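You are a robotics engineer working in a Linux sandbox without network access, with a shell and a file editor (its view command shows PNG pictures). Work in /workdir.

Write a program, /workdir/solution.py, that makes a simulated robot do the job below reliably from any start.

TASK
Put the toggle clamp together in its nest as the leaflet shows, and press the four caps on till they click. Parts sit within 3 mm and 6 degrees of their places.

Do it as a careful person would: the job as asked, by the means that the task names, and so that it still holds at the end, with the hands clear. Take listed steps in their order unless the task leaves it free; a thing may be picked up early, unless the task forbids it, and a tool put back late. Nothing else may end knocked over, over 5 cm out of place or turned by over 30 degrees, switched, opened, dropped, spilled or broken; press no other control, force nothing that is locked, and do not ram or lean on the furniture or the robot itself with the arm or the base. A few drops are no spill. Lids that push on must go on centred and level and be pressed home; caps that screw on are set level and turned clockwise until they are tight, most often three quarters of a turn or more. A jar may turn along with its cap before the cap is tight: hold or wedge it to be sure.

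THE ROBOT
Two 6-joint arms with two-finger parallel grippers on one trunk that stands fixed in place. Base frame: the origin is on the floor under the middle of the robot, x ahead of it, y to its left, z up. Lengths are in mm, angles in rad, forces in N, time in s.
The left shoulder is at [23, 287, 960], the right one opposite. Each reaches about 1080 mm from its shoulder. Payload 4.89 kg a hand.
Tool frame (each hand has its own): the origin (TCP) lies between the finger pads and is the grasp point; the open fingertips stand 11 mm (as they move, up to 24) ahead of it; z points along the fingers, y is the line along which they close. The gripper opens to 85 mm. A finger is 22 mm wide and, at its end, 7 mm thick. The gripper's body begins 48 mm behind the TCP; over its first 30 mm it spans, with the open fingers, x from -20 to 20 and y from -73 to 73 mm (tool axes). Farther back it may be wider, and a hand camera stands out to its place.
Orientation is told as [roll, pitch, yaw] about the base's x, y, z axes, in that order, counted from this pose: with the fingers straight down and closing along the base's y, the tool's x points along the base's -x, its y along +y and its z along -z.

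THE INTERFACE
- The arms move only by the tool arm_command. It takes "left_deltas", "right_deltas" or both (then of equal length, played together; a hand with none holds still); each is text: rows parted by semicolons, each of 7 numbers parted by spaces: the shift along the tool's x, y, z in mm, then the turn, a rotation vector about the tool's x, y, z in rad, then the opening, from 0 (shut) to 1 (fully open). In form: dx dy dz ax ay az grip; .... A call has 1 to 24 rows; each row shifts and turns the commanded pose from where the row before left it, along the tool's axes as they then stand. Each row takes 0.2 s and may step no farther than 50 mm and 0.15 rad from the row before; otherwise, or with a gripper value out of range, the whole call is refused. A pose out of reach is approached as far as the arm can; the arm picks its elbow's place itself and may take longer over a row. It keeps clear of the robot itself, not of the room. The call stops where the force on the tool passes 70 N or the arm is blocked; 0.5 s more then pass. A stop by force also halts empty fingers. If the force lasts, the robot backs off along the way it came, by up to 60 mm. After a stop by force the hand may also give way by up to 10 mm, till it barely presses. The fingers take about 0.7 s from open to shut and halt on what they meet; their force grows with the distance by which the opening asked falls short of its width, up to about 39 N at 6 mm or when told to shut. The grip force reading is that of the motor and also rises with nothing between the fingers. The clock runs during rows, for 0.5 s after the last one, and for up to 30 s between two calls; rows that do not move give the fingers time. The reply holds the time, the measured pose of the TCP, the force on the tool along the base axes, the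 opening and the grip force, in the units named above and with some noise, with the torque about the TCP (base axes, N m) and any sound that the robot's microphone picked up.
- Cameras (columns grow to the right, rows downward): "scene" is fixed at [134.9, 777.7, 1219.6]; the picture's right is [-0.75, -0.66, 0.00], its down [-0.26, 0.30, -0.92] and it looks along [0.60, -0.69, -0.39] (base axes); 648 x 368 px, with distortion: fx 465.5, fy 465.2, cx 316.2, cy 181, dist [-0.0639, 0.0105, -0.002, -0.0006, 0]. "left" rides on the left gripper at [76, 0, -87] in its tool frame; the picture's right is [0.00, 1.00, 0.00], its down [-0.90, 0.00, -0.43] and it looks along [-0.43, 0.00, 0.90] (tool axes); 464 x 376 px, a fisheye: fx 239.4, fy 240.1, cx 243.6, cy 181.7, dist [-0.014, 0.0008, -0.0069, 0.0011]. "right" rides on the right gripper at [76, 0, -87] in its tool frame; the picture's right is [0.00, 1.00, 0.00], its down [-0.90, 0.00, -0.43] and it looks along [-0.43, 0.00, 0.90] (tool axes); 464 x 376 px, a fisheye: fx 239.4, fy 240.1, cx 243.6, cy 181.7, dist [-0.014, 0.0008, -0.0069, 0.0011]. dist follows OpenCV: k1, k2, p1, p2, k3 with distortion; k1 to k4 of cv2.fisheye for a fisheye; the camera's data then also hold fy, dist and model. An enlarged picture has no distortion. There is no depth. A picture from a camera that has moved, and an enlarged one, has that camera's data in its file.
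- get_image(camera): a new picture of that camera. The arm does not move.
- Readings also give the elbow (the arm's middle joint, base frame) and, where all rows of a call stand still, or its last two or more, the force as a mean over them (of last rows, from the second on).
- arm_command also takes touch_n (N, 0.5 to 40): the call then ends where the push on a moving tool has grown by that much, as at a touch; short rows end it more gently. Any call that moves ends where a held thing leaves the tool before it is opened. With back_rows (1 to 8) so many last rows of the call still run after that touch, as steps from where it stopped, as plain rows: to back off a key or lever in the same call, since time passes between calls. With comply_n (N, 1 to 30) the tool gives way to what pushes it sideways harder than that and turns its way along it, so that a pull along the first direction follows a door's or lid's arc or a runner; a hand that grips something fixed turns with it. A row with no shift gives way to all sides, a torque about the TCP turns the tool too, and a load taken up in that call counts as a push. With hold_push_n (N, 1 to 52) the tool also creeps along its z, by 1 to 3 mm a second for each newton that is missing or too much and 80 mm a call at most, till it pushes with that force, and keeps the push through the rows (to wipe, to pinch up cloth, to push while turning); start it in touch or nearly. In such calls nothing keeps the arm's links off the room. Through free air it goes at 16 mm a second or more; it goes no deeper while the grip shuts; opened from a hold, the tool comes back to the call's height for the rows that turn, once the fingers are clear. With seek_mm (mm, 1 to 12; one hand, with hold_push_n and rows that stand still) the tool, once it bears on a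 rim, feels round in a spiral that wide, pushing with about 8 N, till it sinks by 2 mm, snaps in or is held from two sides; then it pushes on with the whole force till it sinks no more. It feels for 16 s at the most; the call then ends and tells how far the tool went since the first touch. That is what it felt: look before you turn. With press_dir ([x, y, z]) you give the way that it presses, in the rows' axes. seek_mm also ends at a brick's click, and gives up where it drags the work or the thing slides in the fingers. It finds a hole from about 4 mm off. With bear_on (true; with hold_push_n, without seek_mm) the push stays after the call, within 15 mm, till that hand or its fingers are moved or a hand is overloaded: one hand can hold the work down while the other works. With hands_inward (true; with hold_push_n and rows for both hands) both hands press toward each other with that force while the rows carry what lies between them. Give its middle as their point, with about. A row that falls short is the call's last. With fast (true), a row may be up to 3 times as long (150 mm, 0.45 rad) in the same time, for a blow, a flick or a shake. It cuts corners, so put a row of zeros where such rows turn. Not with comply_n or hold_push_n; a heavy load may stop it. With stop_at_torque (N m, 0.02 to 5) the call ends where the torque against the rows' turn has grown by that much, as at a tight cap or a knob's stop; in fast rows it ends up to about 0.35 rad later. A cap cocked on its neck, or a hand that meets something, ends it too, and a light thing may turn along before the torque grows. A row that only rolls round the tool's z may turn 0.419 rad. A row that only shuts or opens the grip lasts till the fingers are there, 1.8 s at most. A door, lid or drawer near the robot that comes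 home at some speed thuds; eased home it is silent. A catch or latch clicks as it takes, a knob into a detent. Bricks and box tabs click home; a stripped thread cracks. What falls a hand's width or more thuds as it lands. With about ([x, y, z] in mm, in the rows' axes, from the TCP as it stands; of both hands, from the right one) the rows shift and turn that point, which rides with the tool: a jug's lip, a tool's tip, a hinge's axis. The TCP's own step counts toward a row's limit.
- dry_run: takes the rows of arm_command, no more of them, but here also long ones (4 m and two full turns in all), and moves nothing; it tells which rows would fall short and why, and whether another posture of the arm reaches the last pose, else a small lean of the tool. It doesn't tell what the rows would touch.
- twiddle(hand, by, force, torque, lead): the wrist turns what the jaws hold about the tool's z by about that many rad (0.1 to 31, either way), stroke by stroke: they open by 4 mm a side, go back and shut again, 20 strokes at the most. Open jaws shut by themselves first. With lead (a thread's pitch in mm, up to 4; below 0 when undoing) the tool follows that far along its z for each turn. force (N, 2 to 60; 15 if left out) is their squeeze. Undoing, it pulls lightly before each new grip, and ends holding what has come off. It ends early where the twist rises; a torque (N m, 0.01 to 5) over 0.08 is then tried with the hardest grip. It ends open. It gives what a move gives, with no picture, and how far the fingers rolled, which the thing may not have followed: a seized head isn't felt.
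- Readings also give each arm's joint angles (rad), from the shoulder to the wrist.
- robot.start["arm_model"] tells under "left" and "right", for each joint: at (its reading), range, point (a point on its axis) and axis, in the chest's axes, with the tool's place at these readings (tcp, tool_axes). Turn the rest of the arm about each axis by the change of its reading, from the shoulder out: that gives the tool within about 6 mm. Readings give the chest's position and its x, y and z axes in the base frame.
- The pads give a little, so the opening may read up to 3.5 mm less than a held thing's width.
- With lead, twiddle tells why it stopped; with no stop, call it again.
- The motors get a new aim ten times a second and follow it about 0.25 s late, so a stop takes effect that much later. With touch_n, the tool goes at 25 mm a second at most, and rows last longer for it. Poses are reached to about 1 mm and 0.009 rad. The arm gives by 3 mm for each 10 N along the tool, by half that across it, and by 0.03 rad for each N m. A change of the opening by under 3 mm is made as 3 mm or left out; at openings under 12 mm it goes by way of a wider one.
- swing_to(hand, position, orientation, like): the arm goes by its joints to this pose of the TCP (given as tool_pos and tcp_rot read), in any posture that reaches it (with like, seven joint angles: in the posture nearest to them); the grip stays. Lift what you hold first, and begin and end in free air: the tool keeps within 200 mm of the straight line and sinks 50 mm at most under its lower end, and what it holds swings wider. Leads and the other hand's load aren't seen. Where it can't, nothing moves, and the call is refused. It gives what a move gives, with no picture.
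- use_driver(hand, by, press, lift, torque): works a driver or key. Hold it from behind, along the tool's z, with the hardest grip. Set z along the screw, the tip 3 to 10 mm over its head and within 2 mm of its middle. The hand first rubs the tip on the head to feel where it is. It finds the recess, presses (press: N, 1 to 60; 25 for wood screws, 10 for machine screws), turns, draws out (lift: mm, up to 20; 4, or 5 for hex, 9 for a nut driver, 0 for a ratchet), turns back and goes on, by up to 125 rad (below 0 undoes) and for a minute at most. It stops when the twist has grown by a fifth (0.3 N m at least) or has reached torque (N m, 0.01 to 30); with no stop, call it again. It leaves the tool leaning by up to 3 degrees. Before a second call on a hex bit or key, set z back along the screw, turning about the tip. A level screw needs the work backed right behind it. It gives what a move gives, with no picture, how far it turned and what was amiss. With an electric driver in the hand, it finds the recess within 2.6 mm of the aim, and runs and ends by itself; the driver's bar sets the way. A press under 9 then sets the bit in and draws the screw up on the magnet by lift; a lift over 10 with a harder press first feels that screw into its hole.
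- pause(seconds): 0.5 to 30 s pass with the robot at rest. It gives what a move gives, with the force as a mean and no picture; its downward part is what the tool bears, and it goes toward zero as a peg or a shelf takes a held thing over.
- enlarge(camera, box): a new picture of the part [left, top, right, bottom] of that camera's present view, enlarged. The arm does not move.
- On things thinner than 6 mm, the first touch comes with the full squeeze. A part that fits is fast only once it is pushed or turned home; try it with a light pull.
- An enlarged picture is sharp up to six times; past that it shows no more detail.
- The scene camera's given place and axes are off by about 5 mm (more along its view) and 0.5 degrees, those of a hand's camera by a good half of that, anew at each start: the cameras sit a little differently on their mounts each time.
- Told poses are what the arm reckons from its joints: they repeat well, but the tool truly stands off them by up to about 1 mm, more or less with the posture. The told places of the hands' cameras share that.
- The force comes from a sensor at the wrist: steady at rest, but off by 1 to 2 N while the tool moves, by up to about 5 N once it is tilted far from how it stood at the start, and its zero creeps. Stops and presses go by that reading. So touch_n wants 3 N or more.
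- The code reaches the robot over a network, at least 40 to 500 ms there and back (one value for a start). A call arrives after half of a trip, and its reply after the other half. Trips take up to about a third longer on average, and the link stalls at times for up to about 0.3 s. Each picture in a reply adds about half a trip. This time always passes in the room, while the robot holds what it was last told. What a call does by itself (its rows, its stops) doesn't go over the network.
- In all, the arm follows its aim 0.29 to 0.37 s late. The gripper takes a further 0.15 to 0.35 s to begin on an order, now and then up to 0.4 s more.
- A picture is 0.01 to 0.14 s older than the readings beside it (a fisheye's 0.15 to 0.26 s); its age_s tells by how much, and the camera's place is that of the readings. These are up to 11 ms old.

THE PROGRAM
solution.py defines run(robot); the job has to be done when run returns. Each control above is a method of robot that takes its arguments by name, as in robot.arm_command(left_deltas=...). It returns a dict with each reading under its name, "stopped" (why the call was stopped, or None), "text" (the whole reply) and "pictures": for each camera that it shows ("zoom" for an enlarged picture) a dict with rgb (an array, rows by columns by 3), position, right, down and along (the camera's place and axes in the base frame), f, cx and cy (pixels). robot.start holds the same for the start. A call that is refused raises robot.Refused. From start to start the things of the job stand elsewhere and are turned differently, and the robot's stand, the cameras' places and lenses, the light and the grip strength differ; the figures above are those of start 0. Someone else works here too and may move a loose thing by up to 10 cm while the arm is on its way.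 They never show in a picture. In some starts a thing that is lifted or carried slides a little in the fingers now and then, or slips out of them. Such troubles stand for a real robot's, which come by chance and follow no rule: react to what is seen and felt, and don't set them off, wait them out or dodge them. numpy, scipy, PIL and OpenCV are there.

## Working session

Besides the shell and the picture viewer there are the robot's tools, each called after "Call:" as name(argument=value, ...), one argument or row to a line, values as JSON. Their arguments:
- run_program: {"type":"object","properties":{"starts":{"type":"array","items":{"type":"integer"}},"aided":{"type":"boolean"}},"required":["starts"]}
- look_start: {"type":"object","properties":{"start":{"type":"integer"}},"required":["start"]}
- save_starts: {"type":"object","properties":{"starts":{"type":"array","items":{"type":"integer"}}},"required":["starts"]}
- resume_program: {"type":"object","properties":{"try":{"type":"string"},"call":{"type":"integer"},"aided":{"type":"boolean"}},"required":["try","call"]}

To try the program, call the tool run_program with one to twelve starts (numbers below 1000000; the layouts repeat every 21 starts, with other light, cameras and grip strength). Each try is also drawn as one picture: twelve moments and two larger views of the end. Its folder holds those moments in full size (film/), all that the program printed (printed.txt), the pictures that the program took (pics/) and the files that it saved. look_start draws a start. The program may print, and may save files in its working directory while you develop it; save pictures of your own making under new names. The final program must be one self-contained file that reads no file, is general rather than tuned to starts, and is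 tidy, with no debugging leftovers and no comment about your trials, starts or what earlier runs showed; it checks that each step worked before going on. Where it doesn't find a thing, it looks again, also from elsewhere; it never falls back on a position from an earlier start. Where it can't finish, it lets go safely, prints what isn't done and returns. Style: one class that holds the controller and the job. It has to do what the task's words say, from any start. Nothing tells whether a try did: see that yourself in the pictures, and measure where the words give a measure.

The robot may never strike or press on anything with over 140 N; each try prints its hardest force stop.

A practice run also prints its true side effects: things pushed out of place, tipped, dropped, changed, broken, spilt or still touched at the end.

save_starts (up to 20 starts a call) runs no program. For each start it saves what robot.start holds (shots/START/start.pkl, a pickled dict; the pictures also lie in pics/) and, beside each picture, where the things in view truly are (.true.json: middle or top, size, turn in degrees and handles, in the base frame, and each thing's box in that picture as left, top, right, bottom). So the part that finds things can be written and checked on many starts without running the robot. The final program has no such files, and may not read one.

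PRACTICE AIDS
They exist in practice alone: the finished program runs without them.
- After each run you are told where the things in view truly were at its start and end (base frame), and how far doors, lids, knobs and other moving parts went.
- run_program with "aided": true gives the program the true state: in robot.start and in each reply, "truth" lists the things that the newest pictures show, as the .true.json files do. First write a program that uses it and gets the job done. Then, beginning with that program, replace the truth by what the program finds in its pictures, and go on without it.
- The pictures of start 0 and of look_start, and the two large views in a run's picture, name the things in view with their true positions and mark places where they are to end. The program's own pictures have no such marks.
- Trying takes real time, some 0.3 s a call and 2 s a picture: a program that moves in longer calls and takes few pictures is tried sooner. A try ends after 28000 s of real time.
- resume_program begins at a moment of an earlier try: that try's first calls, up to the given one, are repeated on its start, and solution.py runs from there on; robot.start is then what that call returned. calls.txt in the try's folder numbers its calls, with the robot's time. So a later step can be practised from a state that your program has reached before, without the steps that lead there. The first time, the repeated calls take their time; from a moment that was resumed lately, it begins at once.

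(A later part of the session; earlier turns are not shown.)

```bash
cd /workdir; cat src/20_vision.py
```

```text
def on_level(view, pixels, z):
    """The points at the height z that an enlarged picture shows at pixels."""
    pixels = np.asarray(pixels, float)
    rays = np.c_[(pixels - (view.cx, view.cy)) / (view.fx, view.fy), np.ones(len(pixels))] @ view.camera[:3, :3].T
    return view.camera[:3, 3] + rays * (z - view.camera[2, 3]) / np.minimum(rays[:, 2:], -0.05)


def plan_view(view, centre, half, step):
    """The picture as laid on the level of centre (rows along y, columns along x), and where it shows that level."""
    x, y = np.meshgrid(*(np.arange(-round(h / step), round(h / step) + 1) * step for h in np.broadcast_to(half, 2)))
    points = np.stack([x, y, 0 * x], -1) + centre
    pixels_per_step = step * view.fx / length(centre - view.camera[:3, 3])
    image = cv2.GaussianBlur(view.smooth, (0, 0), 0.4 * pixels_per_step) if pixels_per_step > 1.5 else view.smooth
    return sample(image, project(view, points)), visible(view, points.reshape(-1, 3)).reshape(x.shape)


def tints(view, colours):
    """How much redder, bluer and brighter colours are than the bench top in the same camera."""
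    red, green, blue = np.moveaxis(np.log(colours + 4) - view.bench_colour, -1, 0)
    return red - green, blue - green, (red + green + blue) / 3


def likeness(view, colours, material):
    """How much colours look like a material, from 0 to 1. Metal may glare and lose its colour."""
    warm, cool, bright = tints(view, colours)
    grey = ramp(cool - warm, 0.04, 0.14) * ramp(cool - warm, 0.64, 0.52)
    return {
        "bench": lambda: ramp(np.hypot(warm, cool), 0.16, 0.08) * ramp(np.abs(bright), 0.45, 0.3),
        "blue": lambda: ramp(cool - warm, 0.45, 0.62) * ramp(cool, 0.15, 0.3),
        "wood": lambda: ramp(cool, -0.04, -0.11) * ramp(cool, -0.45, -0.35) * ramp(np.abs(warm), 0.2, 0.12),
        "brass": lambda: np.maximum(ramp(cool, -0.26, -0.38) * ramp(warm, 0.22, 0.12),
                                    ramp(warm, -0.05, -0.12) * ramp(cool, 0.1, -0.02) * ramp(bright, -0.3, 0)),
        "bronze": lambda: np.maximum(ramp(warm, 0.04, 0.14) * ramp(warm, 0.7, 0.55), 0.6 * ramp(bright, 0.3, 0.5)),
        "red": lambda: ramp(warm, 0.25, 0.5),
        "dark": lambda: np.maximum(grey * ramp(bright, 0.2, 0), ramp(bright, -0.45, -0.75) * ramp(warm, 0.1, 0.03)),
        "steel": lambda: grey * ramp(bright, -0.2, 0.15) * ramp(cool, -0.03, 0.04),
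    }[material]()


def silhouette(view, points, shrink):
    """The pixels that points of a skin cover in a picture shrunk to about a pixel a millimetre."""
    height, width = np.round(np.multiply(view.rgb.shape[:2], shrink)).astype(int)
    columns, rows = np.round((project(view, points) + 0.5) * shrink - 0.5).astype(int).T
    inside = (columns >= 0) & (columns < width) & (rows >= 0) & (rows < height)
    mask = np.zeros((height, width), np.uint8)
    mask[rows[inside], columns[inside]] = 1
    return cv2.morphologyEx(mask, cv2.MORPH_CLOSE, disc(2))


def standing_out(features, surface):
    """Where a surface's pixels differ in colour from what lies around them, shadows and stains aside."""
    if surface.sum() < 50:
        return np.zeros_like(surface)
    around = typical = np.median(features[surface], 0)
    for limit in (0.17, 0.11, 0.085):
        off = features - around
        odd = length(off[..., :2], axis=2) * (1 + np.abs(off[..., 2])) + 0.25 * np.maximum(off[..., 2] - 0.15, 0) > limit
        plain = np.float32(surface & ~odd)[..., None]
        sums = cv2.blur(np.dstack([features * plain, plain]), (45, 45)) + 0.02 * np.r_[typical, 1]
        around = sums[..., :3] / sums[..., 3:]
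    return odd & surface


def edge_matches(view, points, ways, reach):
    """For points on a shape's edges: the picture's best edge within reach (px), its normal and its strength."""
    pixels = project(view, points)
    along = unit(project(view, points + 0.1 * ways) - pixels)
    normal = along[:, ::-1] * (-1, 1)
    steps = np.arange(-np.ceil(reach) - 1.5, np.ceil(reach) + 1.6, 0.5)
    across = pixels[:, None] + steps[:, None] * normal[:, None]
    profile = np.mean([sample(view.smooth, across + k * along[:, None]) for k in (-1.5, 0, 1.5)], 0)
    slope, steps = length(profile[:, 4:] - profile[:, :-4], axis=2), steps[2:-2]
    peaks = (slope[:, 1:-1] >= slope[:, :-2]) & (slope[:, 1:-1] >= slope[:, 2:])
    merit = peaks * np.sqrt(slope[:, 1:-1]) * np.exp(-0.8 * (steps[1:-1] / reach) ** 2)
    best, rows = merit.argmax(1) + 1, np.arange(len(points))
    before, peak, after = (slope[rows, best + k] for k in (-1, 0, 1))
    offset = steps[best] + 0.25 * np.clip((before - after) / np.minimum(before - 2 * peak + after, -1e-6), -2, 2)
    contrast = peak / (profile[rows, best + 2].mean(1) + 20)
    return pixels + offset[:, None] * normal, normal, ramp(contrast, 0.03, 0.14) * peaks.any(1)


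def unhidden(view, points, things):
    """Which of the points a view shows, with these things in the way."""
    seen = visible(view, points)
    for thing in things:
        if seen.any():
            seen[seen] = ~hidden_by(thing.form, thing.frame, points[seen], view.camera[:3, 3])
    return seen


def seen_outline(view, thing, others=()):
    points, ways = outline_from(thing.form, carry(inverse(thing.frame), view.camera[:3, 3]))
    points, ways = carry(thing.frame, points), ways @ thing.frame[:3, :3].T
    seen = unhidden(view, points, [thing, *others])
    seen &= np.abs((unit(points - view.camera[:3, 3]) * ways).sum(1)) < 0.97
    return points[seen], ways[seen]


def middle_of(thing):
    return carry(thing.frame, thing.form.middle)


def pixels_per_mm(view, point):
    return view.fx / length(point - view.camera[:3, 3])


def fit(thing, views, spread, reaches, others=(), axes=np.eye(3), camera_spread=None):
    """Move a thing till its edges lie on those in the views, looking for them within the reaches (mm) in turn.

    spread tells how far it may be off along and about the axes. With camera_spread the views' common camera is
    moved as well.
    """
    spread = np.r_[spread, np.full(6, 1e-6) if camera_spread is None else camera_spread]
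    start, centre, cameras = thing.frame, middle_of(thing), [view.camera for view in views]
    change = np.zeros(12)
    for reach in reaches:
        rows, misses, weights = [], [], []
        for view in views:
            points, ways = seen_outline(view, thing, others)
            if len(points) < 5:
                continue
            scale = pixels_per_mm(view, centre)
            reach_px = max(1.5, reach * scale)
            found, normal, strength = edge_matches(view, points, ways, reach_px)
            pixels = project(view, points)
            pull = np.stack([((project(view, points + 0.1 * e) - pixels) * normal).sum(1) for e in np.eye(3)], 1) * 10
            eye, lens = view.camera[:3, 3], view.camera[:3, :3]
            rows.append(np.c_[pull @ axes, np.cross(points - centre, pull) @ axes,
                              -pull @ lens, -np.cross(points - eye, pull) @ lens] / (0.45 * reach_px))
            misses.append(((found - pixels) * normal).sum(1) / (0.45 * reach_px))
            weights.append(strength)
        if not rows:
            break
        rows, misses, weights, step = np.vstack(rows) * spread, np.hstack(misses), np.hstack(weights), np.zeros(12)
        for _ in range(5):
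            weighted = rows.T * 0.3 * weights / (1 + (misses - rows @ step) ** 2) ** 1.5
            step = np.linalg.solve(weighted @ rows + np.eye(12), weighted @ misses - change / spread)
        change += step * spread
        thing.frame = pose(centre + axes @ change[:3], turn(*axes @ change[3:6])) @ pose(-centre) @ start
        if camera_spread is not None:
            for view, camera in zip(views, cameras):
                view.camera = camera @ pose(change[6:9], turn(*change[9:]))


def agreement(view, thing, others=()):
    """How well a view bears out a thing: the shares of its edges and of its colours that are found."""
    points, ways = seen_outline(view, thing, others)
    if len(points) < 10:
        return 0.0, 0.0
    reach = max(1.5, 0.7 * pixels_per_mm(view, middle_of(thing)))
    found, _, strength = edge_matches(view, points, ways, reach)
    edges = np.mean(strength * (length(found - project(view, points), axis=1) <= reach))
    colours = []
    for solid in thing.form.solids:
        points = carry(thing.frame, solid.skin[::len(thing.form.skin) // 400 | 1])
        points = points[unhidden(view, points, [thing, *others])]
        if len(points):
            colours.append(likeness(view, sample(view.smooth, project(view, points)[None])[0], solid.colour))
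    return edges, np.hstack(colours).mean() if colours else 0.0


def search(view, form, postures, centre, reach, step):
    """Slide a shape, in each of its postures, over a view around centre; return (merit, pose), the best first."""
    eye, size = view.camera[:3, 3], int(1.25 * form.radius / step) + 5
    image, seen = plan_view(view, centre, np.round(np.divide(reach, step) + size) * step, step)
    dx, dy = (cv2.Sobel(image, cv2.CV_32F, *order) / (4 * (image.mean(2, keepdims=True) + 20)) for order in ((1, 0), (0, 1)))
    edge_maps = []
    for angle in circle(8)[:4]:
        across, along = (length(dx * np.cos(a) + dy * np.sin(a), axis=2) for a in (angle + np.pi / 2, angle))
        edge_maps.append(cv2.GaussianBlur(np.float32(ramp(across - along, 0.03, 0.25) * seen), (0, 0), 0.8))
    materials = {solid.colour for solid in form.solids}
    colour_maps = {m: np.float32(np.where(seen, likeness(view, image, m), 0.3)) for m in materials}
    skins = [(solid.colour, thinned(solid.skin, 0.7 * step)) for solid in form.solids]

    def cells(points):
        level = eye + (points - eye) * (centre[2] - eye[2]) / (points[:, 2:] - eye[2])
        return (level - centre)[:, :2] / step + size

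    def stamp(spots):
        columns, rows = np.clip(np.round(spots).astype(int), 0, 2 * size).T
        return np.bincount(rows * (2 * size + 1) + columns, minlength=(2 * size + 1) ** 2).reshape(2 * size + 1, -1)

    def slide(picture, template):
        return cv2.matchTemplate(picture, np.float32(template), cv2.TM_CCORR)

    results = []
    for posture in postures:
        frame = shifted(posture, (centre - carry(posture, form.middle)) * (1, 1, 0))
        points, ways = outline_from(form, carry(inverse(frame), eye))
        points, ways = carry(frame, points), ways @ frame[:3, :3].T
        shown = ~hidden_by(form, frame, points, eye)
        spots = cells(points[shown])
        heading = cells(points[shown] + ways[shown]) - spots
        bins = np.round(np.arctan2(heading[:, 1], heading[:, 0]) / (np.pi / 4)).astype(int) % 4
        merit = sum(slide(edge_maps[k], stamp(spots[bins == k])) for k in range(4)) / len(spots)
        areas = {m: sum(stamp(cells(carry(frame, skin))) for colour, skin in skins if colour == m) > 0 for m in materials}
        whole = np.any(list(areas.values()), 0)
        halo = cv2.dilate(np.uint8(whole), np.ones((7, 7), np.uint8)) > cv2.dilate(np.uint8(whole), np.ones((3, 3), np.uint8))
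        for m, area in areas.items():
            merit += slide(colour_maps[m], area / whole.sum() - 0.5 * halo / halo.sum() * area.sum() / whole.sum())
        best = np.unravel_index(merit.argmax(), merit.shape)
        results.append((merit[best], shifted(frame, np.r_[(best - (np.array(merit.shape) - 1) / 2)[::-1] * step, 0])))
    return sorted(results, key=lambda result: -result[0])


def fit_camera(nest, views):
    """Fit the nest to views of one hand camera along with that camera's seat, which is returned as a correction."""
    marks = at_height(np.array([*SOCKETS.values(), (97, 66), (49, 5)]), 20)
    cameras, sightings, yaws = [view.camera for view in views], [], np.arange(-0.06, 0.07, 0.02)
    for view in views:
        nest.frame = search(view, nest.form, [pose(rotation=turn(z=a)) for a in yaws], nest.form.middle * (1, 1, 0), 30, 1)[0][1]
        fit(nest, [view], (2, 2, 5, 0.004, 0.004, 0.02), (2.5, 2, 1.5, 1, 0.7))
        sightings.append(project(view, carry(nest.frame, marks)))
        yaws = angles(nest.frame[:3, :3])[2:]

    def misses(x):
        nest.frame = pose(x[:3], turn(z=x[3] / 400))
        for view, camera in zip(views, cameras):
            view.camera = camera @ pose(x[4:7], turn(*x[7:] / 400))
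        return np.r_[np.ravel([project(view, carry(nest.frame, marks)) for view in views]) - np.ravel(sightings), 0.2 * x[4:]]
    misses(least_squares(misses, np.zeros(10), loss="soft_l1").x)
    fit(nest, views, (3, 3, 3, 1e-4, 1e-4, 0.02), (1.2, 1, 0.7, 0.5, 0.5), camera_spread=(2, 2, 3, 0.005, 0.005, 0.005))
    return inverse(cameras[0]) @ views[0].camera


# ---------------------------------------------------------------- arms

def turns(angle, axis):
    return Rotation.from_rotvec(np.outer(angle, np.eye(3)[axis])).as_matrix()


def joints_for(hand, tools):
    """Azimuth, shoulder, elbow, pitch, bank and roll for poses in the base frame, and which are in easy reach."""
    wrist = tools[:, :3, 3] - WRIST_TO_TCP * tools[:, :3, 2] - ARM_BASE[hand]
    radius = np.sqrt(np.maximum(wrist[:, 0] ** 2 + wrist[:, 1] ** 2 - WRIST_OFFSET[hand] ** 2, 1))
    azimuth = np.arctan2(wrist[:, 1], wrist[:, 0]) - np.arctan2(WRIST_OFFSET[hand], radius)
    rest = turns(-azimuth, 2) @ tools[:, :3, :3] @ FINGERS_DOWN
    pitch, bank = np.arctan2(-rest[:, 0, 2], rest[:, 2, 2]), np.arcsin(np.clip(-rest[:, 1, 2], -1, 1))
    roll = np.arctan2(rest[:, 1, 0], rest[:, 1, 1])
    out, up = radius - WRIST_LINK * np.cos(pitch), wrist[:, 2] - WRIST_LINK * np.sin(pitch)
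    elbow = np.arccos(np.clip((out ** 2 + up ** 2 - UPPER_ARM ** 2 - FOREARM ** 2) / (2 * UPPER_ARM * FOREARM), -1, 1))
    shoulder = np.arctan2(out, up) - np.arctan2(FOREARM * np.sin(elbow), UPPER_ARM + FOREARM * np.cos(elbow))
    easy = (elbow > 0.28) & (elbow < 2.5) & (shoulder > -0.5) & (np.abs(roll) < 2.97) & (np.abs(bank) < 1.15)
    return np.c_[azimuth, shoulder, elbow, pitch, bank, roll], easy & (pitch > -0.8)


def arm_at(hand, joints):
    """The tool's poses and the centres of balls that enclose the arm, in the base frame."""
    azimuth, shoulder, elbow, pitch, bank, roll = joints.T
    heading = turns(azimuth, 2)
    out, side = heading[:, :, 0], heading[:, :, 1] * WRIST_OFFSET[hand]

    def link(size, from_vertical):
        return size * (np.sin(from_vertical)[:, None] * out + np.cos(from_vertical)[:, None] * UP)
    knee = ARM_BASE[hand] + link(UPPER_ARM, shoulder)
    knuckle = knee + link(FOREARM, shoulder + elbow)
    wrist = knuckle + side + link(WRIST_LINK, np.pi / 2 - pitch)
    tools = np.tile(np.eye(4), (len(joints), 1, 1))
    tools[:, :3, :3] = heading @ turns(-pitch, 1) @ turns(bank, 0) @ turns(roll, 2) @ FINGERS_DOWN
    tools[:, :3, 3] = wrist + WRIST_TO_TCP * tools[:, :3, 2]
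    return tools, np.stack([knee, (knee + knuckle) / 2, knuckle, knuckle + side, wrist, wrist + 60 * tools[:, :3, 2]], 1)
```

```bash
cd /workdir; cat src/30_motion.py src/40_looking.py
```

```text
class ClampAssembler:
    """Finds the parts, plans how to hold them and fits them one by one. Poses are in the nest's frame."""

    def __init__(self, robot):
        self.robot = robot
        self.readings = robot.start
        self.shapes = build_shapes()
        self.base = {camera: np.eye(4) for camera in (*HANDS, "scene")}  # the base frame, as each camera reckons it
        self.correction = {camera: np.eye(4) for camera in self.base}
        self.bench_colour = {camera: np.log(BENCH_BROWN) for camera in self.base}
        self.mount = {hand: inverse(self.tool(hand)) @ camera_pose(robot.start["pictures"][hand]) for hand in HANDS}
        self.gap = {hand: FULL_GAP for hand in HANDS}
        self.hull = np.vstack([box_skin(corners, 40) for corners in gripper_boxes(FULL_GAP)])
        self.bench = None  # its least and greatest x and y
        self.nest = self.thing("nest", np.eye(4))
        self.leaflet = None
        self.things = []
        self.hands = []  # those that reach the nest and are calibrated
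        self.held = None

    def thing(self, name, frame):
        return SimpleNamespace(name=name, form=self.shapes[name], frame=frame, fitted=False)

    # ------------------------------------------------------------ moving

    def tool(self, hand):
        rotation = Rotation.from_euler("xyz", self.readings[f"{hand}_tcp_rot"]).as_matrix() @ FINGERS_DOWN
        return self.base[hand] @ pose(self.readings[f"{hand}_tool_pos"], rotation)

    def opening(self, hand):
        return self.readings[f"{hand}_gripper_width"]

    def send(self, hand, poses, **options):
        """One call that leads the tool from where it stands through poses; return why it stopped, if it did."""
        steps = [inverse(a) @ b for a, b in zip([self.tool(hand), *poses], poses)]
        rows = [(*step[:3, 3], *angles(step[:3, :3]), self.gap[hand] / FULL_GAP) for step in steps]
        text = ";".join(" ".join(f"{value:.5f}" for value in row) for row in rows)
        self.readings = self.robot.arm_command(**{f"{hand}_deltas": text}, **options)
        return self.readings["stopped"]

    def slide(self, hand, goal, step=40.0, **options):
        """Move in a straight line; return why it stopped, if it did."""
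        start = self.tool(hand)
        shift, spin = goal[:3, 3] - start[:3, 3], angles(goal[:3, :3] @ start[:3, :3].T)
        count = int(max(min(length(shift) / step, 22), length(spin) / 0.13)) + 1
        shares = np.arange(1, count + 1) / count
        return self.send(hand, [pose(start[:3, 3] + s * shift, turn(*s * spin) @ start[:3, :3]) for s in shares], **options)

    def settle(self, hand, goal, tolerance=0.2):
        """Work off what the joints' friction leaves between the tool and the goal."""
        for _ in range(4):
            error = inverse(goal) @ self.tool(hand)
            if length(error[:3, 3]) < tolerance and length(angles(error[:3, :3])) < tolerance / 45:
                break
            self.send(hand, [goal])

    def set_gap(self, hand, gap):
        self.gap[hand] = gap
        self.send(hand, [self.tool(hand)])

    def joints(self, hand, tools):
        return joints_for(hand, inverse(self.base[hand]) @ tools)

    def room_clearance(self, points):
        """How far points lie from the walls, which stand behind the bench and to its right, and from the leaflet."""
        sheet = np.abs(carry(inverse(self.leaflet.frame), points) - self.leaflet.form.middle) - (220, 153, 2)
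        walls = (self.bench[1] + WALL_GAP - points[..., :2]).min(-1)
        return np.minimum(walls, length(np.maximum(sheet, 0), axis=-1) - 10)

    def arm_clearance(self, hand, joints):
        """For postures: how clear of the room the arm and its gripper are, and the gripper's lowest height."""
        tools, balls = arm_at(hand, joints)
        balls, hull = carry(self.base[hand], balls), carry_all(self.base[hand] @ tools, self.hull)
        arm = np.minimum(self.room_clearance(balls), balls[..., 2] - 30).min(1) - ARM_RADIUS
        return np.minimum(arm, self.room_clearance(hull).min(1)), hull[..., 2].min(1)

    def route(self, hand, goal):
        """Poses that lead the tool to a goal by the arm's joints, clear of the room and of the parts."""
        ends = self.joints(hand, np.array([self.tool(hand), goal]))[0]
        load = self.hull[:1] if self.held is None else carry(self.held.in_hand, thinned(self.held.form.sparse, 12))

        def margins(joints):
            room, lowest = self.arm_clearance(hand, joints)
            carried = carry_all(self.base[hand] @ arm_at(hand, joints)[0], load)
            return np.c_[room, self.room_clearance(carried).min(1), lowest - CRUISE, carried[..., 2].min(1) - CRUISE]
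        least = np.minimum(margins(ends).min(0) - 2, (8, 8, -4, -4))
        tucked = np.c_[ends[:, 0], np.tile(TUCKED, (2, 1)), ends[:, 5]]
        for first, second in sorted(product((0, 0.1, 0.25, 0.5, 1), repeat=2), key=sum):
            stops = [ends[0], *(ends + np.array([[first], [second]]) * (tucked - ends)), ends[1]]
            joints = np.vstack([np.linspace(a, b, 60) for a, b in zip(stops, stops[1:])])
            if (margins(joints[::2]) >= least).all():
                tools = self.base[hand] @ arm_at(hand, joints)[0]
                turned = Rotation.from_matrix(tools[1:, :3, :3] @ tools[:-1, :3, :3].transpose(0, 2, 1)).magnitude()
                rows = np.r_[0, np.cumsum(np.maximum(length(np.diff(tools[:, :3, 3], axis=0), axis=1) / 42, turned / 0.13))]
                marks = np.linspace(0, rows[-1], int(rows[-1]) + 2)[1:]
                return list(self.base[hand] @ arm_at(hand, np.array([np.interp(marks, rows, q) for q in joints.T]).T)[0])
        raise RuntimeError(f"the {hand} arm has no free way")

    def travel(self, hand, goal):
        """Go to a goal through free air, with the other arm out of the way, and come to rest there."""
        other = HANDS[hand == "right"]
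        for mover, end in ((other, self.parking(other)), (hand, goal)):
            if mover == other and length((self.tool(other) - end)[:3, 3]) < 20:
                continue
            poses = self.route(mover, end) + [end]
            while poses:
                stopped = self.send(mover, poses[:24])
                if stopped and self.held is not None and self.opening(hand) < self.held.width / 2:
                    return
                if stopped or length((self.tool(mover) - poses[:24][-1])[:3, 3]) > 7:
                    raise RuntimeError(f"the {mover} arm did not get through ({stopped or 'it fell short'})")
                poses = poses[24:]

    def parking(self, hand):
        """A pose drawn back from the bench, turned as far outward as the room allows."""
        outward = -np.sign(WRIST_OFFSET[hand]) * np.arange(0.7, -0.8, -0.1)
        ahead = np.arctan2(*(inverse(self.base["scene"])[:2, 3] - ARM_BASE["left"][:2] * (1, 0))[::-1])
        joints = np.c_[ahead + outward, np.tile((*TUCKED, 0), (len(outward), 1))]
        return self.base[hand] @ arm_at(hand, joints)[0][np.argmax(self.arm_clearance(hand, joints)[0] > 40)]

    # ------------------------------------------------------------ looking

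    def view_of(self, picture, camera):
        view = SimpleNamespace(
            name=camera, told=camera_pose(picture), rgb=picture["rgb"], model=picture.get("model"), dist=picture.get("dist"),
            fx=picture["f"], fy=picture.get("fy", picture["f"]), cx=picture["cx"], cy=picture["cy"],
            smooth=cv2.GaussianBlur(np.float32(picture["rgb"]), (0, 0), 0.7), bench_colour=self.bench_colour[camera],
            gap=self.opening(camera) if camera in HANDS else None)
        self.locate(view)
        return view

    def locate(self, view):
        """Set a view's camera and gripper in the nest's frame."""
        view.camera = self.base[view.name] @ view.told @ self.correction[view.name]
        view.tool = self.base[view.name] @ view.told @ inverse(self.mount[view.name]) if view.name in HANDS else None

    def balance(self, view):
        """Learn the colour of the bench top from a view, if it shows enough of it."""
        low, high = self.bench + [[20], [-20]]
        points = at_height(np.mgrid[low[0]:high[0]:6, low[1]:high[1]:6].reshape(2, -1).T, -PLATE)
        points = points[visible(view, points)]
        if len(points) > 30:
            colours = np.log(sample(view.smooth, project(view, points)[None])[0] + 4)
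            off = colours - self.bench_colour[view.name]
            alike = (np.ptp(off, axis=1) < 0.2) & (np.abs(off.mean(1)) < 0.45)
            if alike.mean() > 0.25:
                view.bench_colour = self.bench_colour[view.name] = np.median(colours[alike], 0)

    def wide_view(self, camera):
        view = self.view_of(self.robot.get_image(camera=camera)["pictures"][camera], camera)
        if self.bench is not None:
            self.balance(view)
        return view

    def look(self, hand, target, radius):
        """An enlarged picture of what lies within radius of a point."""
        whole = self.view_of(self.robot.start["pictures"][hand], hand)
        whole.camera = self.tool(hand) @ self.mount[hand] @ self.correction[hand]
        centre, half = project(whole, target), whole.fx * np.arctan(radius / length(target - whole.camera[:3, 3]))
        size = np.array(whole.rgb.shape[1::-1])
        corners = np.r_[np.clip(centre - half, 0, size - 20), np.clip(centre + half, 20, size)]
        view = self.view_of(self.robot.enlarge(camera=hand, box=[int(c) for c in corners])["pictures"]["zoom"], hand)
        self.balance(view)
        return view

    def viewpoint(self, hand, target, distance, sight=-UP, heading=None, aside=(0.0, 0.15, 0.35)):
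        """The cost and the pose of the best place from which to see a point along a line of sight.

        heading is the wanted turn of the tool about the vertical; aside are the angles from the tool's axis,
        toward the fingers, at which the camera may see the point.
        """
        leans = [turn(*lean * np.array([np.cos(a), np.sin(a)])) for lean in np.arange(0.15, 1, 0.15) for a in circle(12)]
        spins = circle(16)
        rotations = (np.array([np.eye(3), *leans])[:, None] @ turns(spins, 2) @ FINGERS_DOWN).reshape(-1, 3, 3)
        sights = np.vstack([rotations @ (-np.sin(a), 0, np.cos(a)) for a in aside])
        tools = np.tile(np.eye(4), (len(sights), 1, 1))
        tools[:, :3, :3] = np.tile(rotations, (len(aside), 1, 1))
        tools[:, :3, 3] = target - distance * sights - tools[:, :3, :3] @ self.mount[hand][:3, 3]
        joints, easy = self.joints(hand, tools)
        costs = np.arccos(np.clip(sights @ sight, -1, 1))
        if heading is None:
            costs += 0.1 * np.abs(joints - self.joints(hand, self.tool(hand)[None])[0])[:, 3:].sum(1)
        else:
            costs += 1 - np.cos(np.resize(spins, len(costs)) - heading)
        order = np.flatnonzero(easy)[np.argsort(costs[easy])]
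        for batch in np.array_split(order, len(order) // 150 + 1) if len(order) else ():
            room, lowest = self.arm_clearance(hand, joints[batch])
            free = batch[(room > 15) & (lowest > CRUISE)]
            if len(free):
                return costs[free[0]], tools[free[0]]
        return np.inf, None

    def go_and_look(self, hand, target, radius, distance, **wishes):
        for farther in (0, 40, 100):
            tool = self.viewpoint(hand, target, distance + farther, **wishes)[1]
            if tool is not None:
                self.travel(hand, tool)
                return self.look(hand, target, radius)
        raise RuntimeError(f"the {hand} hand cannot look at {np.round(target)}")

    # ------------------------------------------------------------ the workplace

    def find_nest(self, views):
        """Find the blue plate, and make its frame the one in which all poses are told."""
        for view in views:
            self.base[view.name] = np.eye(4)
            self.locate(view)
        centre = np.array([700.0, 0.0, NOMINAL_BENCH_HEIGHT + PLATE])
        postures = [pose(centre, turn(z=yaw)) for yaw in np.radians(np.arange(-170, -5, 6))]
        found = [self.thing("nest", frame) for view in views
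                 for _, frame in search(view, self.nest.form, postures, centre, (500, 900), 5)[:1]]
        for nest in found:
            fit(nest, views, (20, 20, 0.1, 1e-4, 1e-4, 0.1), (12, 8, 5))
        merits = [np.mean([agreement(view, nest)[1] for view in views]) for nest in found]
        if max(merits) < 0.2:
            return False
        self.base = {camera: inverse(found[np.argmax(merits)].frame) for camera in self.base}
        for view in views:
            self.locate(view)
        return True

    def find_bench(self, views):
        """Find the edges of the bench to which the nest is bolted."""
        bench = self.thing("bench", np.eye(4))
        fit(bench, views, (15, 15, 0.1, 1e-4, 1e-4, 0.005), (30, 15, 8))
        self.bench = np.array([bench.form.points.min(0), bench.form.points.max(0)])[:, :2] + bench.frame[:2, 3]
        for view in views:
            self.balance(view)
        return max(agreement(view, bench)[1] for view in views) > 0.2

    def find_leaflet(self, views):
        """Find the leaflet, which leans back on its stand, by its pale rim."""
        rim, ways = trace(box(-220, 220, 0, 305), 25)
        pairs = np.stack([at_height(rim + side * ways[:, ::-1] * (-1, 1), 0) for side in (7, -7)])
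        places = at_height(np.mgrid[-300:301:10, 110:381:7].reshape(2, -1).T, -PLATE)
        best = (0.3, None)
        for yaw in np.radians(np.arange(-32, 33, 4)):
            rotation = turn(z=yaw) @ turn(x=LEAFLET_SLOPE)
            merit = 0
            for view in views:
                within, without = (sample(view.smooth[..., 2], project(view, side @ rotation.T + places[:, None]))
                                   for side in pairs)
                merit += ramp(np.log((within + 4) / (without + 4)), 0.05, 0.35).mean(1) / len(views)
            best = max(best, (merit.max(), pose(places[merit.argmax()], rotation)), key=lambda result: result[0])
        if best[1] is not None:
            self.leaflet = self.thing("leaflet", best[1])
            fit(self.leaflet, views, (10, 10, 1, 0.02, 0.02, 0.05), (10, 6, 4))
        return best[1] is not None

    def find_workplace(self):
        views = [self.view_of(picture, camera) for camera, picture in self.robot.start["pictures"].items()]
        for _ in range(3):
            if self.find_nest(views) and self.find_bench(views) and self.find_leaflet(views):
                return
            for hand in HANDS:
                tool = self.tool(hand)
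                self.slide(hand, pose(tool[:3, 3] + 40 * UP, tool[:3, :3] @ turn(y=0.2)))
            views = [self.wide_view(camera) for camera in self.base]
        raise RuntimeError("the nest, the bench or the leaflet is not to be seen")

    def calibrate(self, hand):
        """Look at the nest from several sides to learn where it stands and how the hand's camera sits."""
        target = np.array([35.0, 35.0, 15.0])
        if self.viewpoint(hand, target, 230)[0] > 0.7:
            return
        sides = ((0, 0, 1.6), (0, 0.7, 1.6), (0.6, 0, 0.2), (-0.4, 0, 0.2), (-0.6, 0, 2.9), (0.4, 0, 2.9))
        for distance in (200, 240):
            views = [self.go_and_look(hand, target, 85, distance, sight=unit(np.array([x, y, -1])), heading=heading)
                     for x, y, heading in sides]
            nest = self.thing("nest", np.eye(4))
            correction = fit_camera(nest, views)
            if sorted(agreement(view, nest)[0] for view in views)[1] > 0.65:
                self.base[hand], self.correction[hand] = inverse(nest.frame) @ self.base[hand], correction
                self.hands.append(hand)
                return

    def tiles(self):
        """Points of the bench from which pictures cover all that the hands can reach."""
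        low, high = self.bench
        columns = np.linspace(low[0] + 200, high[0] - 175, 5)
        return [np.array([x, y, -PLATE]) for k, x in enumerate(columns) for y in (low[1] + 135, low[1] + 360)[::(-1) ** k]]

    def best_hand(self, target, distance, **wishes):
        """The hand that can best look at a point."""
        return min(self.hands, key=lambda hand: self.viewpoint(hand, target, distance, **wishes)[0]
                   + length(carry(inverse(self.base[hand]), target) - ARM_BASE[hand]) / 2000)
```

```bash
cd /workdir; cat src/50_finding.py; cat dev/harness.py dev/lib.py dev/collect.py dev/evalsurvey.py dev/build.sh
```

```text
    # ------------------------------------------------------------ finding the parts

    def cells(self, points):
        """Where points lie in a map of heights."""
        spots = np.clip(points[..., :2] - self.bench[0] + 20.5, 0, (1259, 759)).astype(int)
        return spots[..., 0], spots[..., 1]

    def heights(self, things):
        """A map of the bench with these things on it, a cell a millimetre."""
        result = np.full((1260, 760), -PLATE, np.float32)
        for thing in things:
            points = carry(thing.frame, thing.form.skin)
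            np.maximum.at(result, self.cells(points), np.float32(points[:, 2]))
        return result

    def fixtures(self):
        return [self.nest] + [thing for thing in self.things if thing.name in FIXTURES]

    def neighbours(self, thing):
        """The other things that may hide some of a thing."""
        return [other for other in [self.nest, *self.things] if other is not thing and
                length(middle_of(other) - middle_of(thing)) < other.form.radius + thing.form.radius]

    def blobs(self, view, wood=False):
        """The patches of a view that no known thing explains, the largest first; with wood, the wooden ones."""
        centre = on_level(view, [np.divide(view.rgb.shape[1::-1], 2)], 0)[0]
        shrink = min(1.0, 1.1 / pixels_per_mm(view, centre))
        small = cv2.resize(view.smooth, None, fx=shrink, fy=shrink, interpolation=cv2.INTER_AREA)
        pixels = (np.indices(small.shape[:2]).reshape(2, -1).T[:, ::-1] + 0.5) / shrink - 0.5
        places = on_level(view, pixels, -PLATE)
        free = (places[:, :2] > self.bench[0] + 8).all(1) & (places[:, :2] < self.bench[1] - 15).all(1)
        free = (free & ~behind_gripper(view, places, 2.5)).reshape(small.shape[:2])
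        surfaces = []
        for thing in [self.leaflet, self.nest, *self.things]:
            if not in_picture(view, project(view, carry(thing.frame, thing.form.sparse))).any():
                continue
            for plain in (True, False):
                skins = [solid.skin for solid in thing.form.solids if plain == (solid.colour in ("wood", "blue"))]
                if skins:
                    cover = silhouette(view, carry(thing.frame, np.vstack(skins)), shrink)
                    cv2.fillPoly(cover, cv2.findContours(cover, cv2.RETR_EXTERNAL, cv2.CHAIN_APPROX_SIMPLE)[0], 1)
                    inner = cv2.erode(cover, disc(2)) > (not plain)
                    free &= inner | (cv2.dilate(cover, disc(6 if thing is self.leaflet else 2.5)) == 0)
                    surfaces.append(inner)
        surfaces.append(~np.any([~free, *surfaces], 0))
        if wood:
            odd = free & surfaces[-1] & (likeness(view, small, "wood") > 0.5)
        else:
            odd = np.any([standing_out(np.dstack(tints(view, small)), free & surface) for surface in surfaces], 0)
        odd = cv2.morphologyEx(cv2.morphologyEx(np.uint8(odd), cv2.MORPH_CLOSE, disc(1)), cv2.MORPH_OPEN, disc(1.5))
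        count, labels = cv2.connectedComponents(odd)
        found = []
        for mask in (labels == label for label in range(1, count)):
            spots = on_level(view, pixels[mask.ravel()], 0)
            area = mask.sum() / (shrink * pixels_per_mm(view, spots.mean(0))) ** 2
            if area > (2500 if wood else 40):
                found.append(SimpleNamespace(view=view, mask=mask, shrink=shrink, area=area, centre=spots.mean(0),
                                             extent=np.ptp(spots[:, :2], axis=0) / 2, colours=small[mask],
                                             cut=mask[[0, -1]].any() or mask[:, [0, -1]].any()))
        return sorted(found, key=lambda blob: -blob.area)

    def postures(self, name, level):
        """The ways in which a part may rest on a level."""
        form, result = self.shapes[name], []
        for tilt in TILTS.get(name, (0,)):
            rotation = turn(x=np.radians(tilt))
            count = 1 if name in SMALL and tilt in (0, 180) else 24 if name in SMALL else 48
            rise = level - (form.skin @ rotation[2]).min()
            result += [pose(rise * UP, turn(z=yaw) @ rotation) for yaw in circle(count)]
        return result

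    def lay_down(self, thing, ground, eye):
        """Move a thing along the line of sight till it rests on the ground."""
        for _ in range(2):
            points, sight = carry(thing.frame, thing.form.sparse), eye - middle_of(thing)
            lowest = carry(thing.frame, thing.form.skin)[:, 2].min()
            rise = max(np.max(ground[self.cells(points)] - points[:, 2]) - 0.5, ground[self.cells(points)].min() - lowest)
            thing.frame = shifted(thing.frame, rise * sight / sight[2])

    def refine(self, thing, views, reaches):
        """Fit a resting thing to the views that show it, and note how well they bear it out."""
        corners = carry(thing.frame, thing.form.sparse[::len(thing.form.sparse) // 40 | 1])
        shares = np.array([visible(view, corners).mean() for view in views])
        views = [view for view, share in zip(views, shares) if share > 0.25 * shares.max()]
        shares, others = shares[shares > 0.25 * shares.max()], self.neighbours(thing)
        height, tilt = (0.3, 0.002) if thing.name in (*SMALL, *FIXTURES) else (6, 0.12) if "cheek" in thing.name else (1.5, 0.03)
        fit(thing, views, (4, 4, height, tilt, tilt, 0.2), reaches, others)
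        marks = [agreement(view, thing, others) for view in views]
        thing.edges, thing.colours = np.average(marks, 0, shares) if views else (0.0, 0.0)

    def identify(self, blob, names, views):
        """The thing that best explains a blob, if any does."""
        view, found = blob.view, []
        eye = view.camera[:3, 3]
        ground = cv2.erode(self.heights(self.fixtures()), disc(2))
        for name in names:
            form, level = self.shapes[name], -PLATE if name in FIXTURES else min(ground[self.cells(blob.centre)], 0)
            centre = eye + (blob.centre - eye) * (eye[2] - level - min(form.radius, 6)) / eye[2]
            step = np.clip(form.radius / 25, 0.7, 4)
            reach = np.minimum(blob.extent, 60) + (0.7 * form.radius if blob.cut or name not in SMALL else 6)
            tried = []
            for _, frame in search(view, form, self.postures(name, level), centre, reach, step):
                if len(tried) < 3 and all(pose_gap(form, frame, other) > 0.4 * form.radius for other in tried):
                    tried.append(frame)
                    thing = self.thing(name, frame)
                    if name not in FIXTURES:
                        self.lay_down(thing, ground, eye)
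                    self.refine(thing, views, np.array([2.5, 2, 1.4, 1, 0.7]) * step)
                    cover = silhouette(view, carry(thing.frame, form.skin), blob.shrink) > 0
                    thing.overlap = (cover & blob.mask).sum() / (cover | blob.mask).sum()
                    thing.merit = thing.edges + 0.6 * thing.colours + 0.6 * thing.overlap
                    found.append(thing)
        found = [thing for thing in found if thing.edges > 0.55 and thing.overlap > 0.25 and thing.merit > 1.25]
        best = max(found, key=lambda thing: thing.merit, default=None)
        if best is not None and "cheek" in best.name:
            self.tell_cheek(best, views)
        return best

    def tell_cheek(self, cheek, views):
        """Name a cheek by whether a flange shows above its plate."""
        crest = carry(cheek.frame, at_height(np.mgrid[-16:67, -18:-15].reshape(2, -1).T, 19))
        plate, votes = carry(cheek.frame, self.shapes["lower cheek"].skin), []
        for view in views:
            shrink = min(1.0, 1.1 / pixels_per_mm(view, middle_of(cheek)))
            pixels = project(view, crest)[None]
            beyond = visible(view, crest) & (sample(cv2.dilate(silhouette(view, plate, shrink), disc(1)), pixels * shrink)[0] == 0)
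            votes += list(likeness(view, sample(view.smooth, pixels)[0], "steel")[beyond])
        name = "upper cheek" if (np.mean(votes) > 0.5 if len(votes) > 10 else cheek.frame[2, 2] > 0.998) else "lower cheek"
        if name != cheek.name:
            cheek.name, cheek.form = name, self.shapes[name]
            self.refine(cheek, views, (4, 3, 2, 1.5, 1))

    def suspects(self, blob):
        """The names of the parts that a blob's size and colours allow."""
        area = {material: blob.area * likeness(blob.view, blob.colours, material).mean()
                for material in ("steel", "red", "brass", "bronze", "dark")}
        small = blob.area < 1200
        allowed = {"pin": small and area["brass"] > 15, "bush": small and area["bronze"] + area["dark"] > 15,
                   "cap": small and area["dark"] > 30, "link": area["brass"] + area["steel"] * small > 120,
                   "handle": area["red"] > 200, "spindle": area["steel"] > 200, "arm": area["steel"] > 500,
                   "lower cheek": area["steel"] > 900}
        return [name for name in allowed if allowed[name]]

    def take_stock(self, views):
        """Add to the known things all that the views show; return the blobs that stay unexplained."""
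        for wood in (True, False):
            pending, riddles = {id(view): self.blobs(view, wood) for view in views}, []
            while any(pending.values()):
                blob = max((blobs[0] for blobs in pending.values() if blobs), key=lambda blob: blob.area / (1 + 3 * blob.cut))
                thing = self.identify(blob, FIXTURES if wood else self.suspects(blob), views)
                if thing is None or not self.admit(thing):
                    riddles.append(pending[id(blob.view)].pop(0))
                    continue
                for view in views:
                    if visible(view, carry(thing.frame, thing.form.sparse)).any():
                        pending[id(view)] = [new for new in self.blobs(view, wood) if not any(
                            old.view is view and (old.mask & new.mask).sum() > 0.8 * old.mask.sum() for old in riddles)]
        return riddles

    def admit(self, thing):
        """Take a thing into the stock, unless a known one fills its place."""
        if any(other.name == thing.name and length(middle_of(other) - middle_of(thing)) < 8 for other in self.things):
            return False
        self.things.append(thing)
        return True


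# ================================================================ development harness
import pickle, time, traceback
np.set_printoptions(precision=2, suppress=True, linewidth=200)
_count = [0]
_t0 = time.process_time()
def log(*a):
    with open('log.txt', 'a') as f: print('[%d %.0f]' % (_count[0], time.process_time() - _t0), *a, file=f)
class Counting:
    def __init__(s, robot): s._r = robot; s.start = robot.start; s.Refused = robot.Refused
    def __getattr__(s, name):
        f = getattr(s._r, name)
        def g(**kw):
            _count[0] += 1
            r = f(**kw)
            if r.get('stopped') or 'reach' in r['text'] or 'sound' in r['text'] or 'hear' in r['text'] or 'seek_mm' in kw:
                log('REPLY', name, {k: v for k, v in kw.items() if 'deltas' not in k}, r['stopped'], '|',
                    ' / '.join(l for l in r['text'].split('\n') if not l.startswith(('left_', 'right_', 'chest', 't:'))))
            return r
        return g
def dump(name, obj):
    with open(name + '.pkl', 'wb') as f: pickle.dump(obj, f)
def slim(view):
    return {k: v for k, v in vars(view).items() if k != 'smooth'}
def state(c):
    return dict(base=c.base, correction=c.correction, bench=c.bench, hands=list(c.hands), bench_colour=dict(c.bench_colour), gap=dict(c.gap), mount=c.mount,
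                leaflet=None if c.leaflet is None else c.leaflet.frame, readings={k: v for k, v in c.readings.items() if k not in ('pictures', 'arm_model')},
                things=[{k: v for k, v in vars(t).items() if k != 'form'} for t in c.things],
                held=None if c.held is None else {k: v for k, v in vars(c.held).items() if k != 'form'})
_look = ClampAssembler.look
def _logged_look(self, *a, **k):
    view = _look(self, *a, **k)
    dump('v%04d' % _count[0], dict(view=slim(view), state=state(self)))
    return view
ClampAssembler.look = _logged_look
import pickle,glob,time,json,sys
from PIL import Image
exec(compile(''.join(open(f).read() for f in sorted(glob.glob('/workdir/src/*.py'))),'src','exec'))
np.set_printoptions(precision=2,suppress=True,linewidth=200)
def overlay(view,things,S=1,cols=None):
    im=cv2.resize(view.rgb,None,fx=S,fy=S,interpolation=cv2.INTER_CUBIC)
    for t in things:
        p,_=seen_outline(view,t)
        for u in project(view,p): cv2.circle(im,tuple(np.int32((u+.5)*S*16-8)),8,(0,255,0),-1,cv2.LINE_AA,4)
    return im
def grid(ims,cols,out,scale=1):
    if scale!=1: ims=[cv2.resize(i,None,fx=scale,fy=scale,interpolation=cv2.INTER_AREA) for i in ims]
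    h=max(i.shape[0] for i in ims);w=max(i.shape[1] for i in ims);rows=(len(ims)+cols-1)//cols
    M=np.zeros((rows*h,cols*w,3),np.uint8)
    for k,i in enumerate(ims): M[k//cols*h:k//cols*h+i.shape[0],k%cols*w:k%cols*w+i.shape[1]]=i
    Image.fromarray(M).save(out)
def yaw_of(T): return np.degrees(np.arctan2(T[1,0],T[0,0]))
def restore(st, start=None):
    c=ClampAssembler.__new__(ClampAssembler)
    global _SH
    if '_SH' not in globals(): _SH=build_shapes()
    c.shapes=_SH; c.robot=SimpleNamespace(start=start)
    for k in ('base','correction','bench','hands','bench_colour','gap','mount','readings'): setattr(c,k,st[k])
    c.hull=np.vstack([box_skin(corners, 40) for corners in gripper_boxes(FULL_GAP)])
    c.nest=c.thing('nest',np.eye(4)); c.leaflet=c.thing('leaflet',st['leaflet'])
    def th(t): return SimpleNamespace(form=c.shapes[t['name']],**t)
    c.things=[th(t) for t in st['things']]; c.held=st['held'] and th(st['held'])
    return c
def load_view(f):
    d=pickle.load(open(f,'rb')); v=SimpleNamespace(**d['view']); v.smooth=cv2.GaussianBlur(np.float32(v.rgb),(0,0),0.7)
    return v,d['state']
def load_run(r):
    vs=[load_view(f)[0] for f in sorted(glob.glob(f'/workdir/runs/{r}/v*.pkl'))]
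    c=restore(pickle.load(open(f'/workdir/runs/{r}/final.pkl','rb')))
    for v in vs: c.locate(v)
    return c,vs
NAMES={'pivot pin':'pin','push cap':'cap','bronze bush':'bush','clamp arm':'arm','clamp handle':'handle','clamp spindle':'spindle','toggle link':'link','lower base cheek':'lower cheek','upper base cheek':'upper cheek'}
def truth(s,c):
    seen={}
    for cam in ('scene','left','right'):
        for t in json.load(open(f'/workdir/shots/{s}/pics/000_{cam}.true.json'))['things']:
            if t['name'] in NAMES: seen[(t['name'],tuple(t['centre']))]=SimpleNamespace(name=NAMES[t['name']],centre=carry(c.base['right'],t['centre']),tilt=t['tilt'],yaw=t['yaw'])
    return list(seen.values())
def load_things(c,r):
    c.things=[SimpleNamespace(form=c.shapes[t['name']],**t) for t in pickle.load(open(f'/workdir/runs/{r}/things.pkl','rb'))]
def ortho_local(view,frame,z,x0,x1,y0,y1,ppm,step=10):
    x,y=np.meshgrid(np.arange(x0,x1,1/ppm),np.arange(y1,y0,-1/ppm))
    im=cv2.remap(view.rgb,*np.moveaxis(np.float32(project(view,carry(frame,np.stack([x,y,0*x+z],-1)))),-1,0),cv2.INTER_CUBIC)
    o=im.copy()
    for v in range(-300,301,step):
        X=int(round((v-x0)*ppm));Y=int(round((y1-v)*ppm))
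        cv2.line(o,(X,0),(X,2000),(0,255,255),1);cv2.line(o,(0,Y),(2000,Y),(0,255,255),1)
    im=cv2.addWeighted(im,.7,o,.3,0)
    for v in range(-300,301,2*step):
        cv2.putText(im,str(v),(int((v-x0)*ppm)+1,10),0,.35,(0,0,255),1);cv2.putText(im,str(v),(1,int((y1-v)*ppm)-1),0,.35,(0,0,255),1)
    return im
def old_views(c,run,names,hand):
    out=[]
    for n in names:
        p=list(pickle.load(open(f'/workdir/runs/{run}/{n}.pkl','rb'))['pictures'].values())[0]
        v=c.view_of(p,hand); v.gap=85; c.balance(v); out.append(v)
    return out
def run(robot):
    c = ClampAssembler(Counting(robot))
    t = time.time()
    c.find_workplace(); log('bench', c.bench.ravel(), 'leaflet', c.leaflet.frame[:3, 3])
    for hand in HANDS:
        c.calibrate(hand)
        log(hand, c.hands, inverse(c.base[hand])[:3, 3], np.degrees(angles(c.base[hand][:3,:3])), c.correction[hand][:3, 3], 1000 * angles(c.correction[hand][:3, :3]), time.time() - t)
    for p in c.tiles():
        w = dict(aside=(0.14,))
        hand = c.best_hand(p, 380, **w)
        c.go_and_look(hand, p, 150, 380, **w)
        log('tile', p, hand, time.time() - t)
    dump('final', state(c))
exec(open('/workdir/dev/lib.py').read())
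from collections import Counter
verbose=len(sys.argv)==2
for s in map(int,sys.argv[1:]):
    r=glob.glob(f'runs/00[78]_start{s}')[0]
    c,vs=load_run(r[5:]); V=vs[-10:]; T=truth(s,c); t=time.time()
    c.leaflet.frame=c.base['right']@inverse(c.base['scene'])@c.leaflet.frame
    c.find_bench(V); fit(c.leaflet,V,(10,10,1,.02,.02,.05),(14,8,4,2))
    if not verbose: print(c.bench.ravel().round(),[round(float(agreement(v,c.leaflet)[0]),2) for v in V if agreement(v,c.leaflet)[0]],end=' ')
    st=pickle.load(open(r+'/final.pkl','rb')); st['bench']=c.bench; st['leaflet']=c.leaflet.frame; st['base']['scene']=c.base['right']; pickle.dump(st,open(r+'/final.pkl','wb'))
    rid=c.take_stock(V)
    n=Counter(t.name for t in c.things)
    print('start',s,'%.0fs'%(time.time()-t),'count errors',{k:n[k]-v for k,v in COUNTS.items() if n[k]!=v},'riddles',len(rid),[(int(b.area),*b.centre[:2].round().astype(int).tolist()) for b in rid if b.area>300])
    for th in c.things:
        d=min([(length(middle_of(th)-t.centre),k) for k,t in enumerate(T) if t.name==th.name],default=(0,0))
        tilt=np.degrees(np.arccos(th.frame[2,2]))
        bad=th.name not in FIXTURES and (d[0]>5 or abs(tilt-T[d[1]].tilt)>8 and th.name!='spindle')
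        if verbose or bad or th.edges<.65: print('  ','BAD'*int(bad),th.name,middle_of(th).round(1),'tilt %.0f'%tilt,'err %.1f'%d[0],'e%.2f c%.2f o%.2f'%(th.edges,th.colours,th.overlap))
    if verbose: grid([overlay(v,c.things) for v in V],4,'/tmp/m.png',.8)
    pickle.dump([{k:v for k,v in vars(t).items() if k!='form'} for t in c.things],open(r+'/things.pkl','wb'))
#!/bin/bash
# usage: dev/build.sh [harness]  -> solution.py (final form without an argument)
cd /workdir
if [ -n "$1" ]; then cat src/*.py dev/harness.py dev/$1.py > solution.py; else cat src/*.py > solution.py; fi
python -m py_compile solution.py && wc -l solution.py
```

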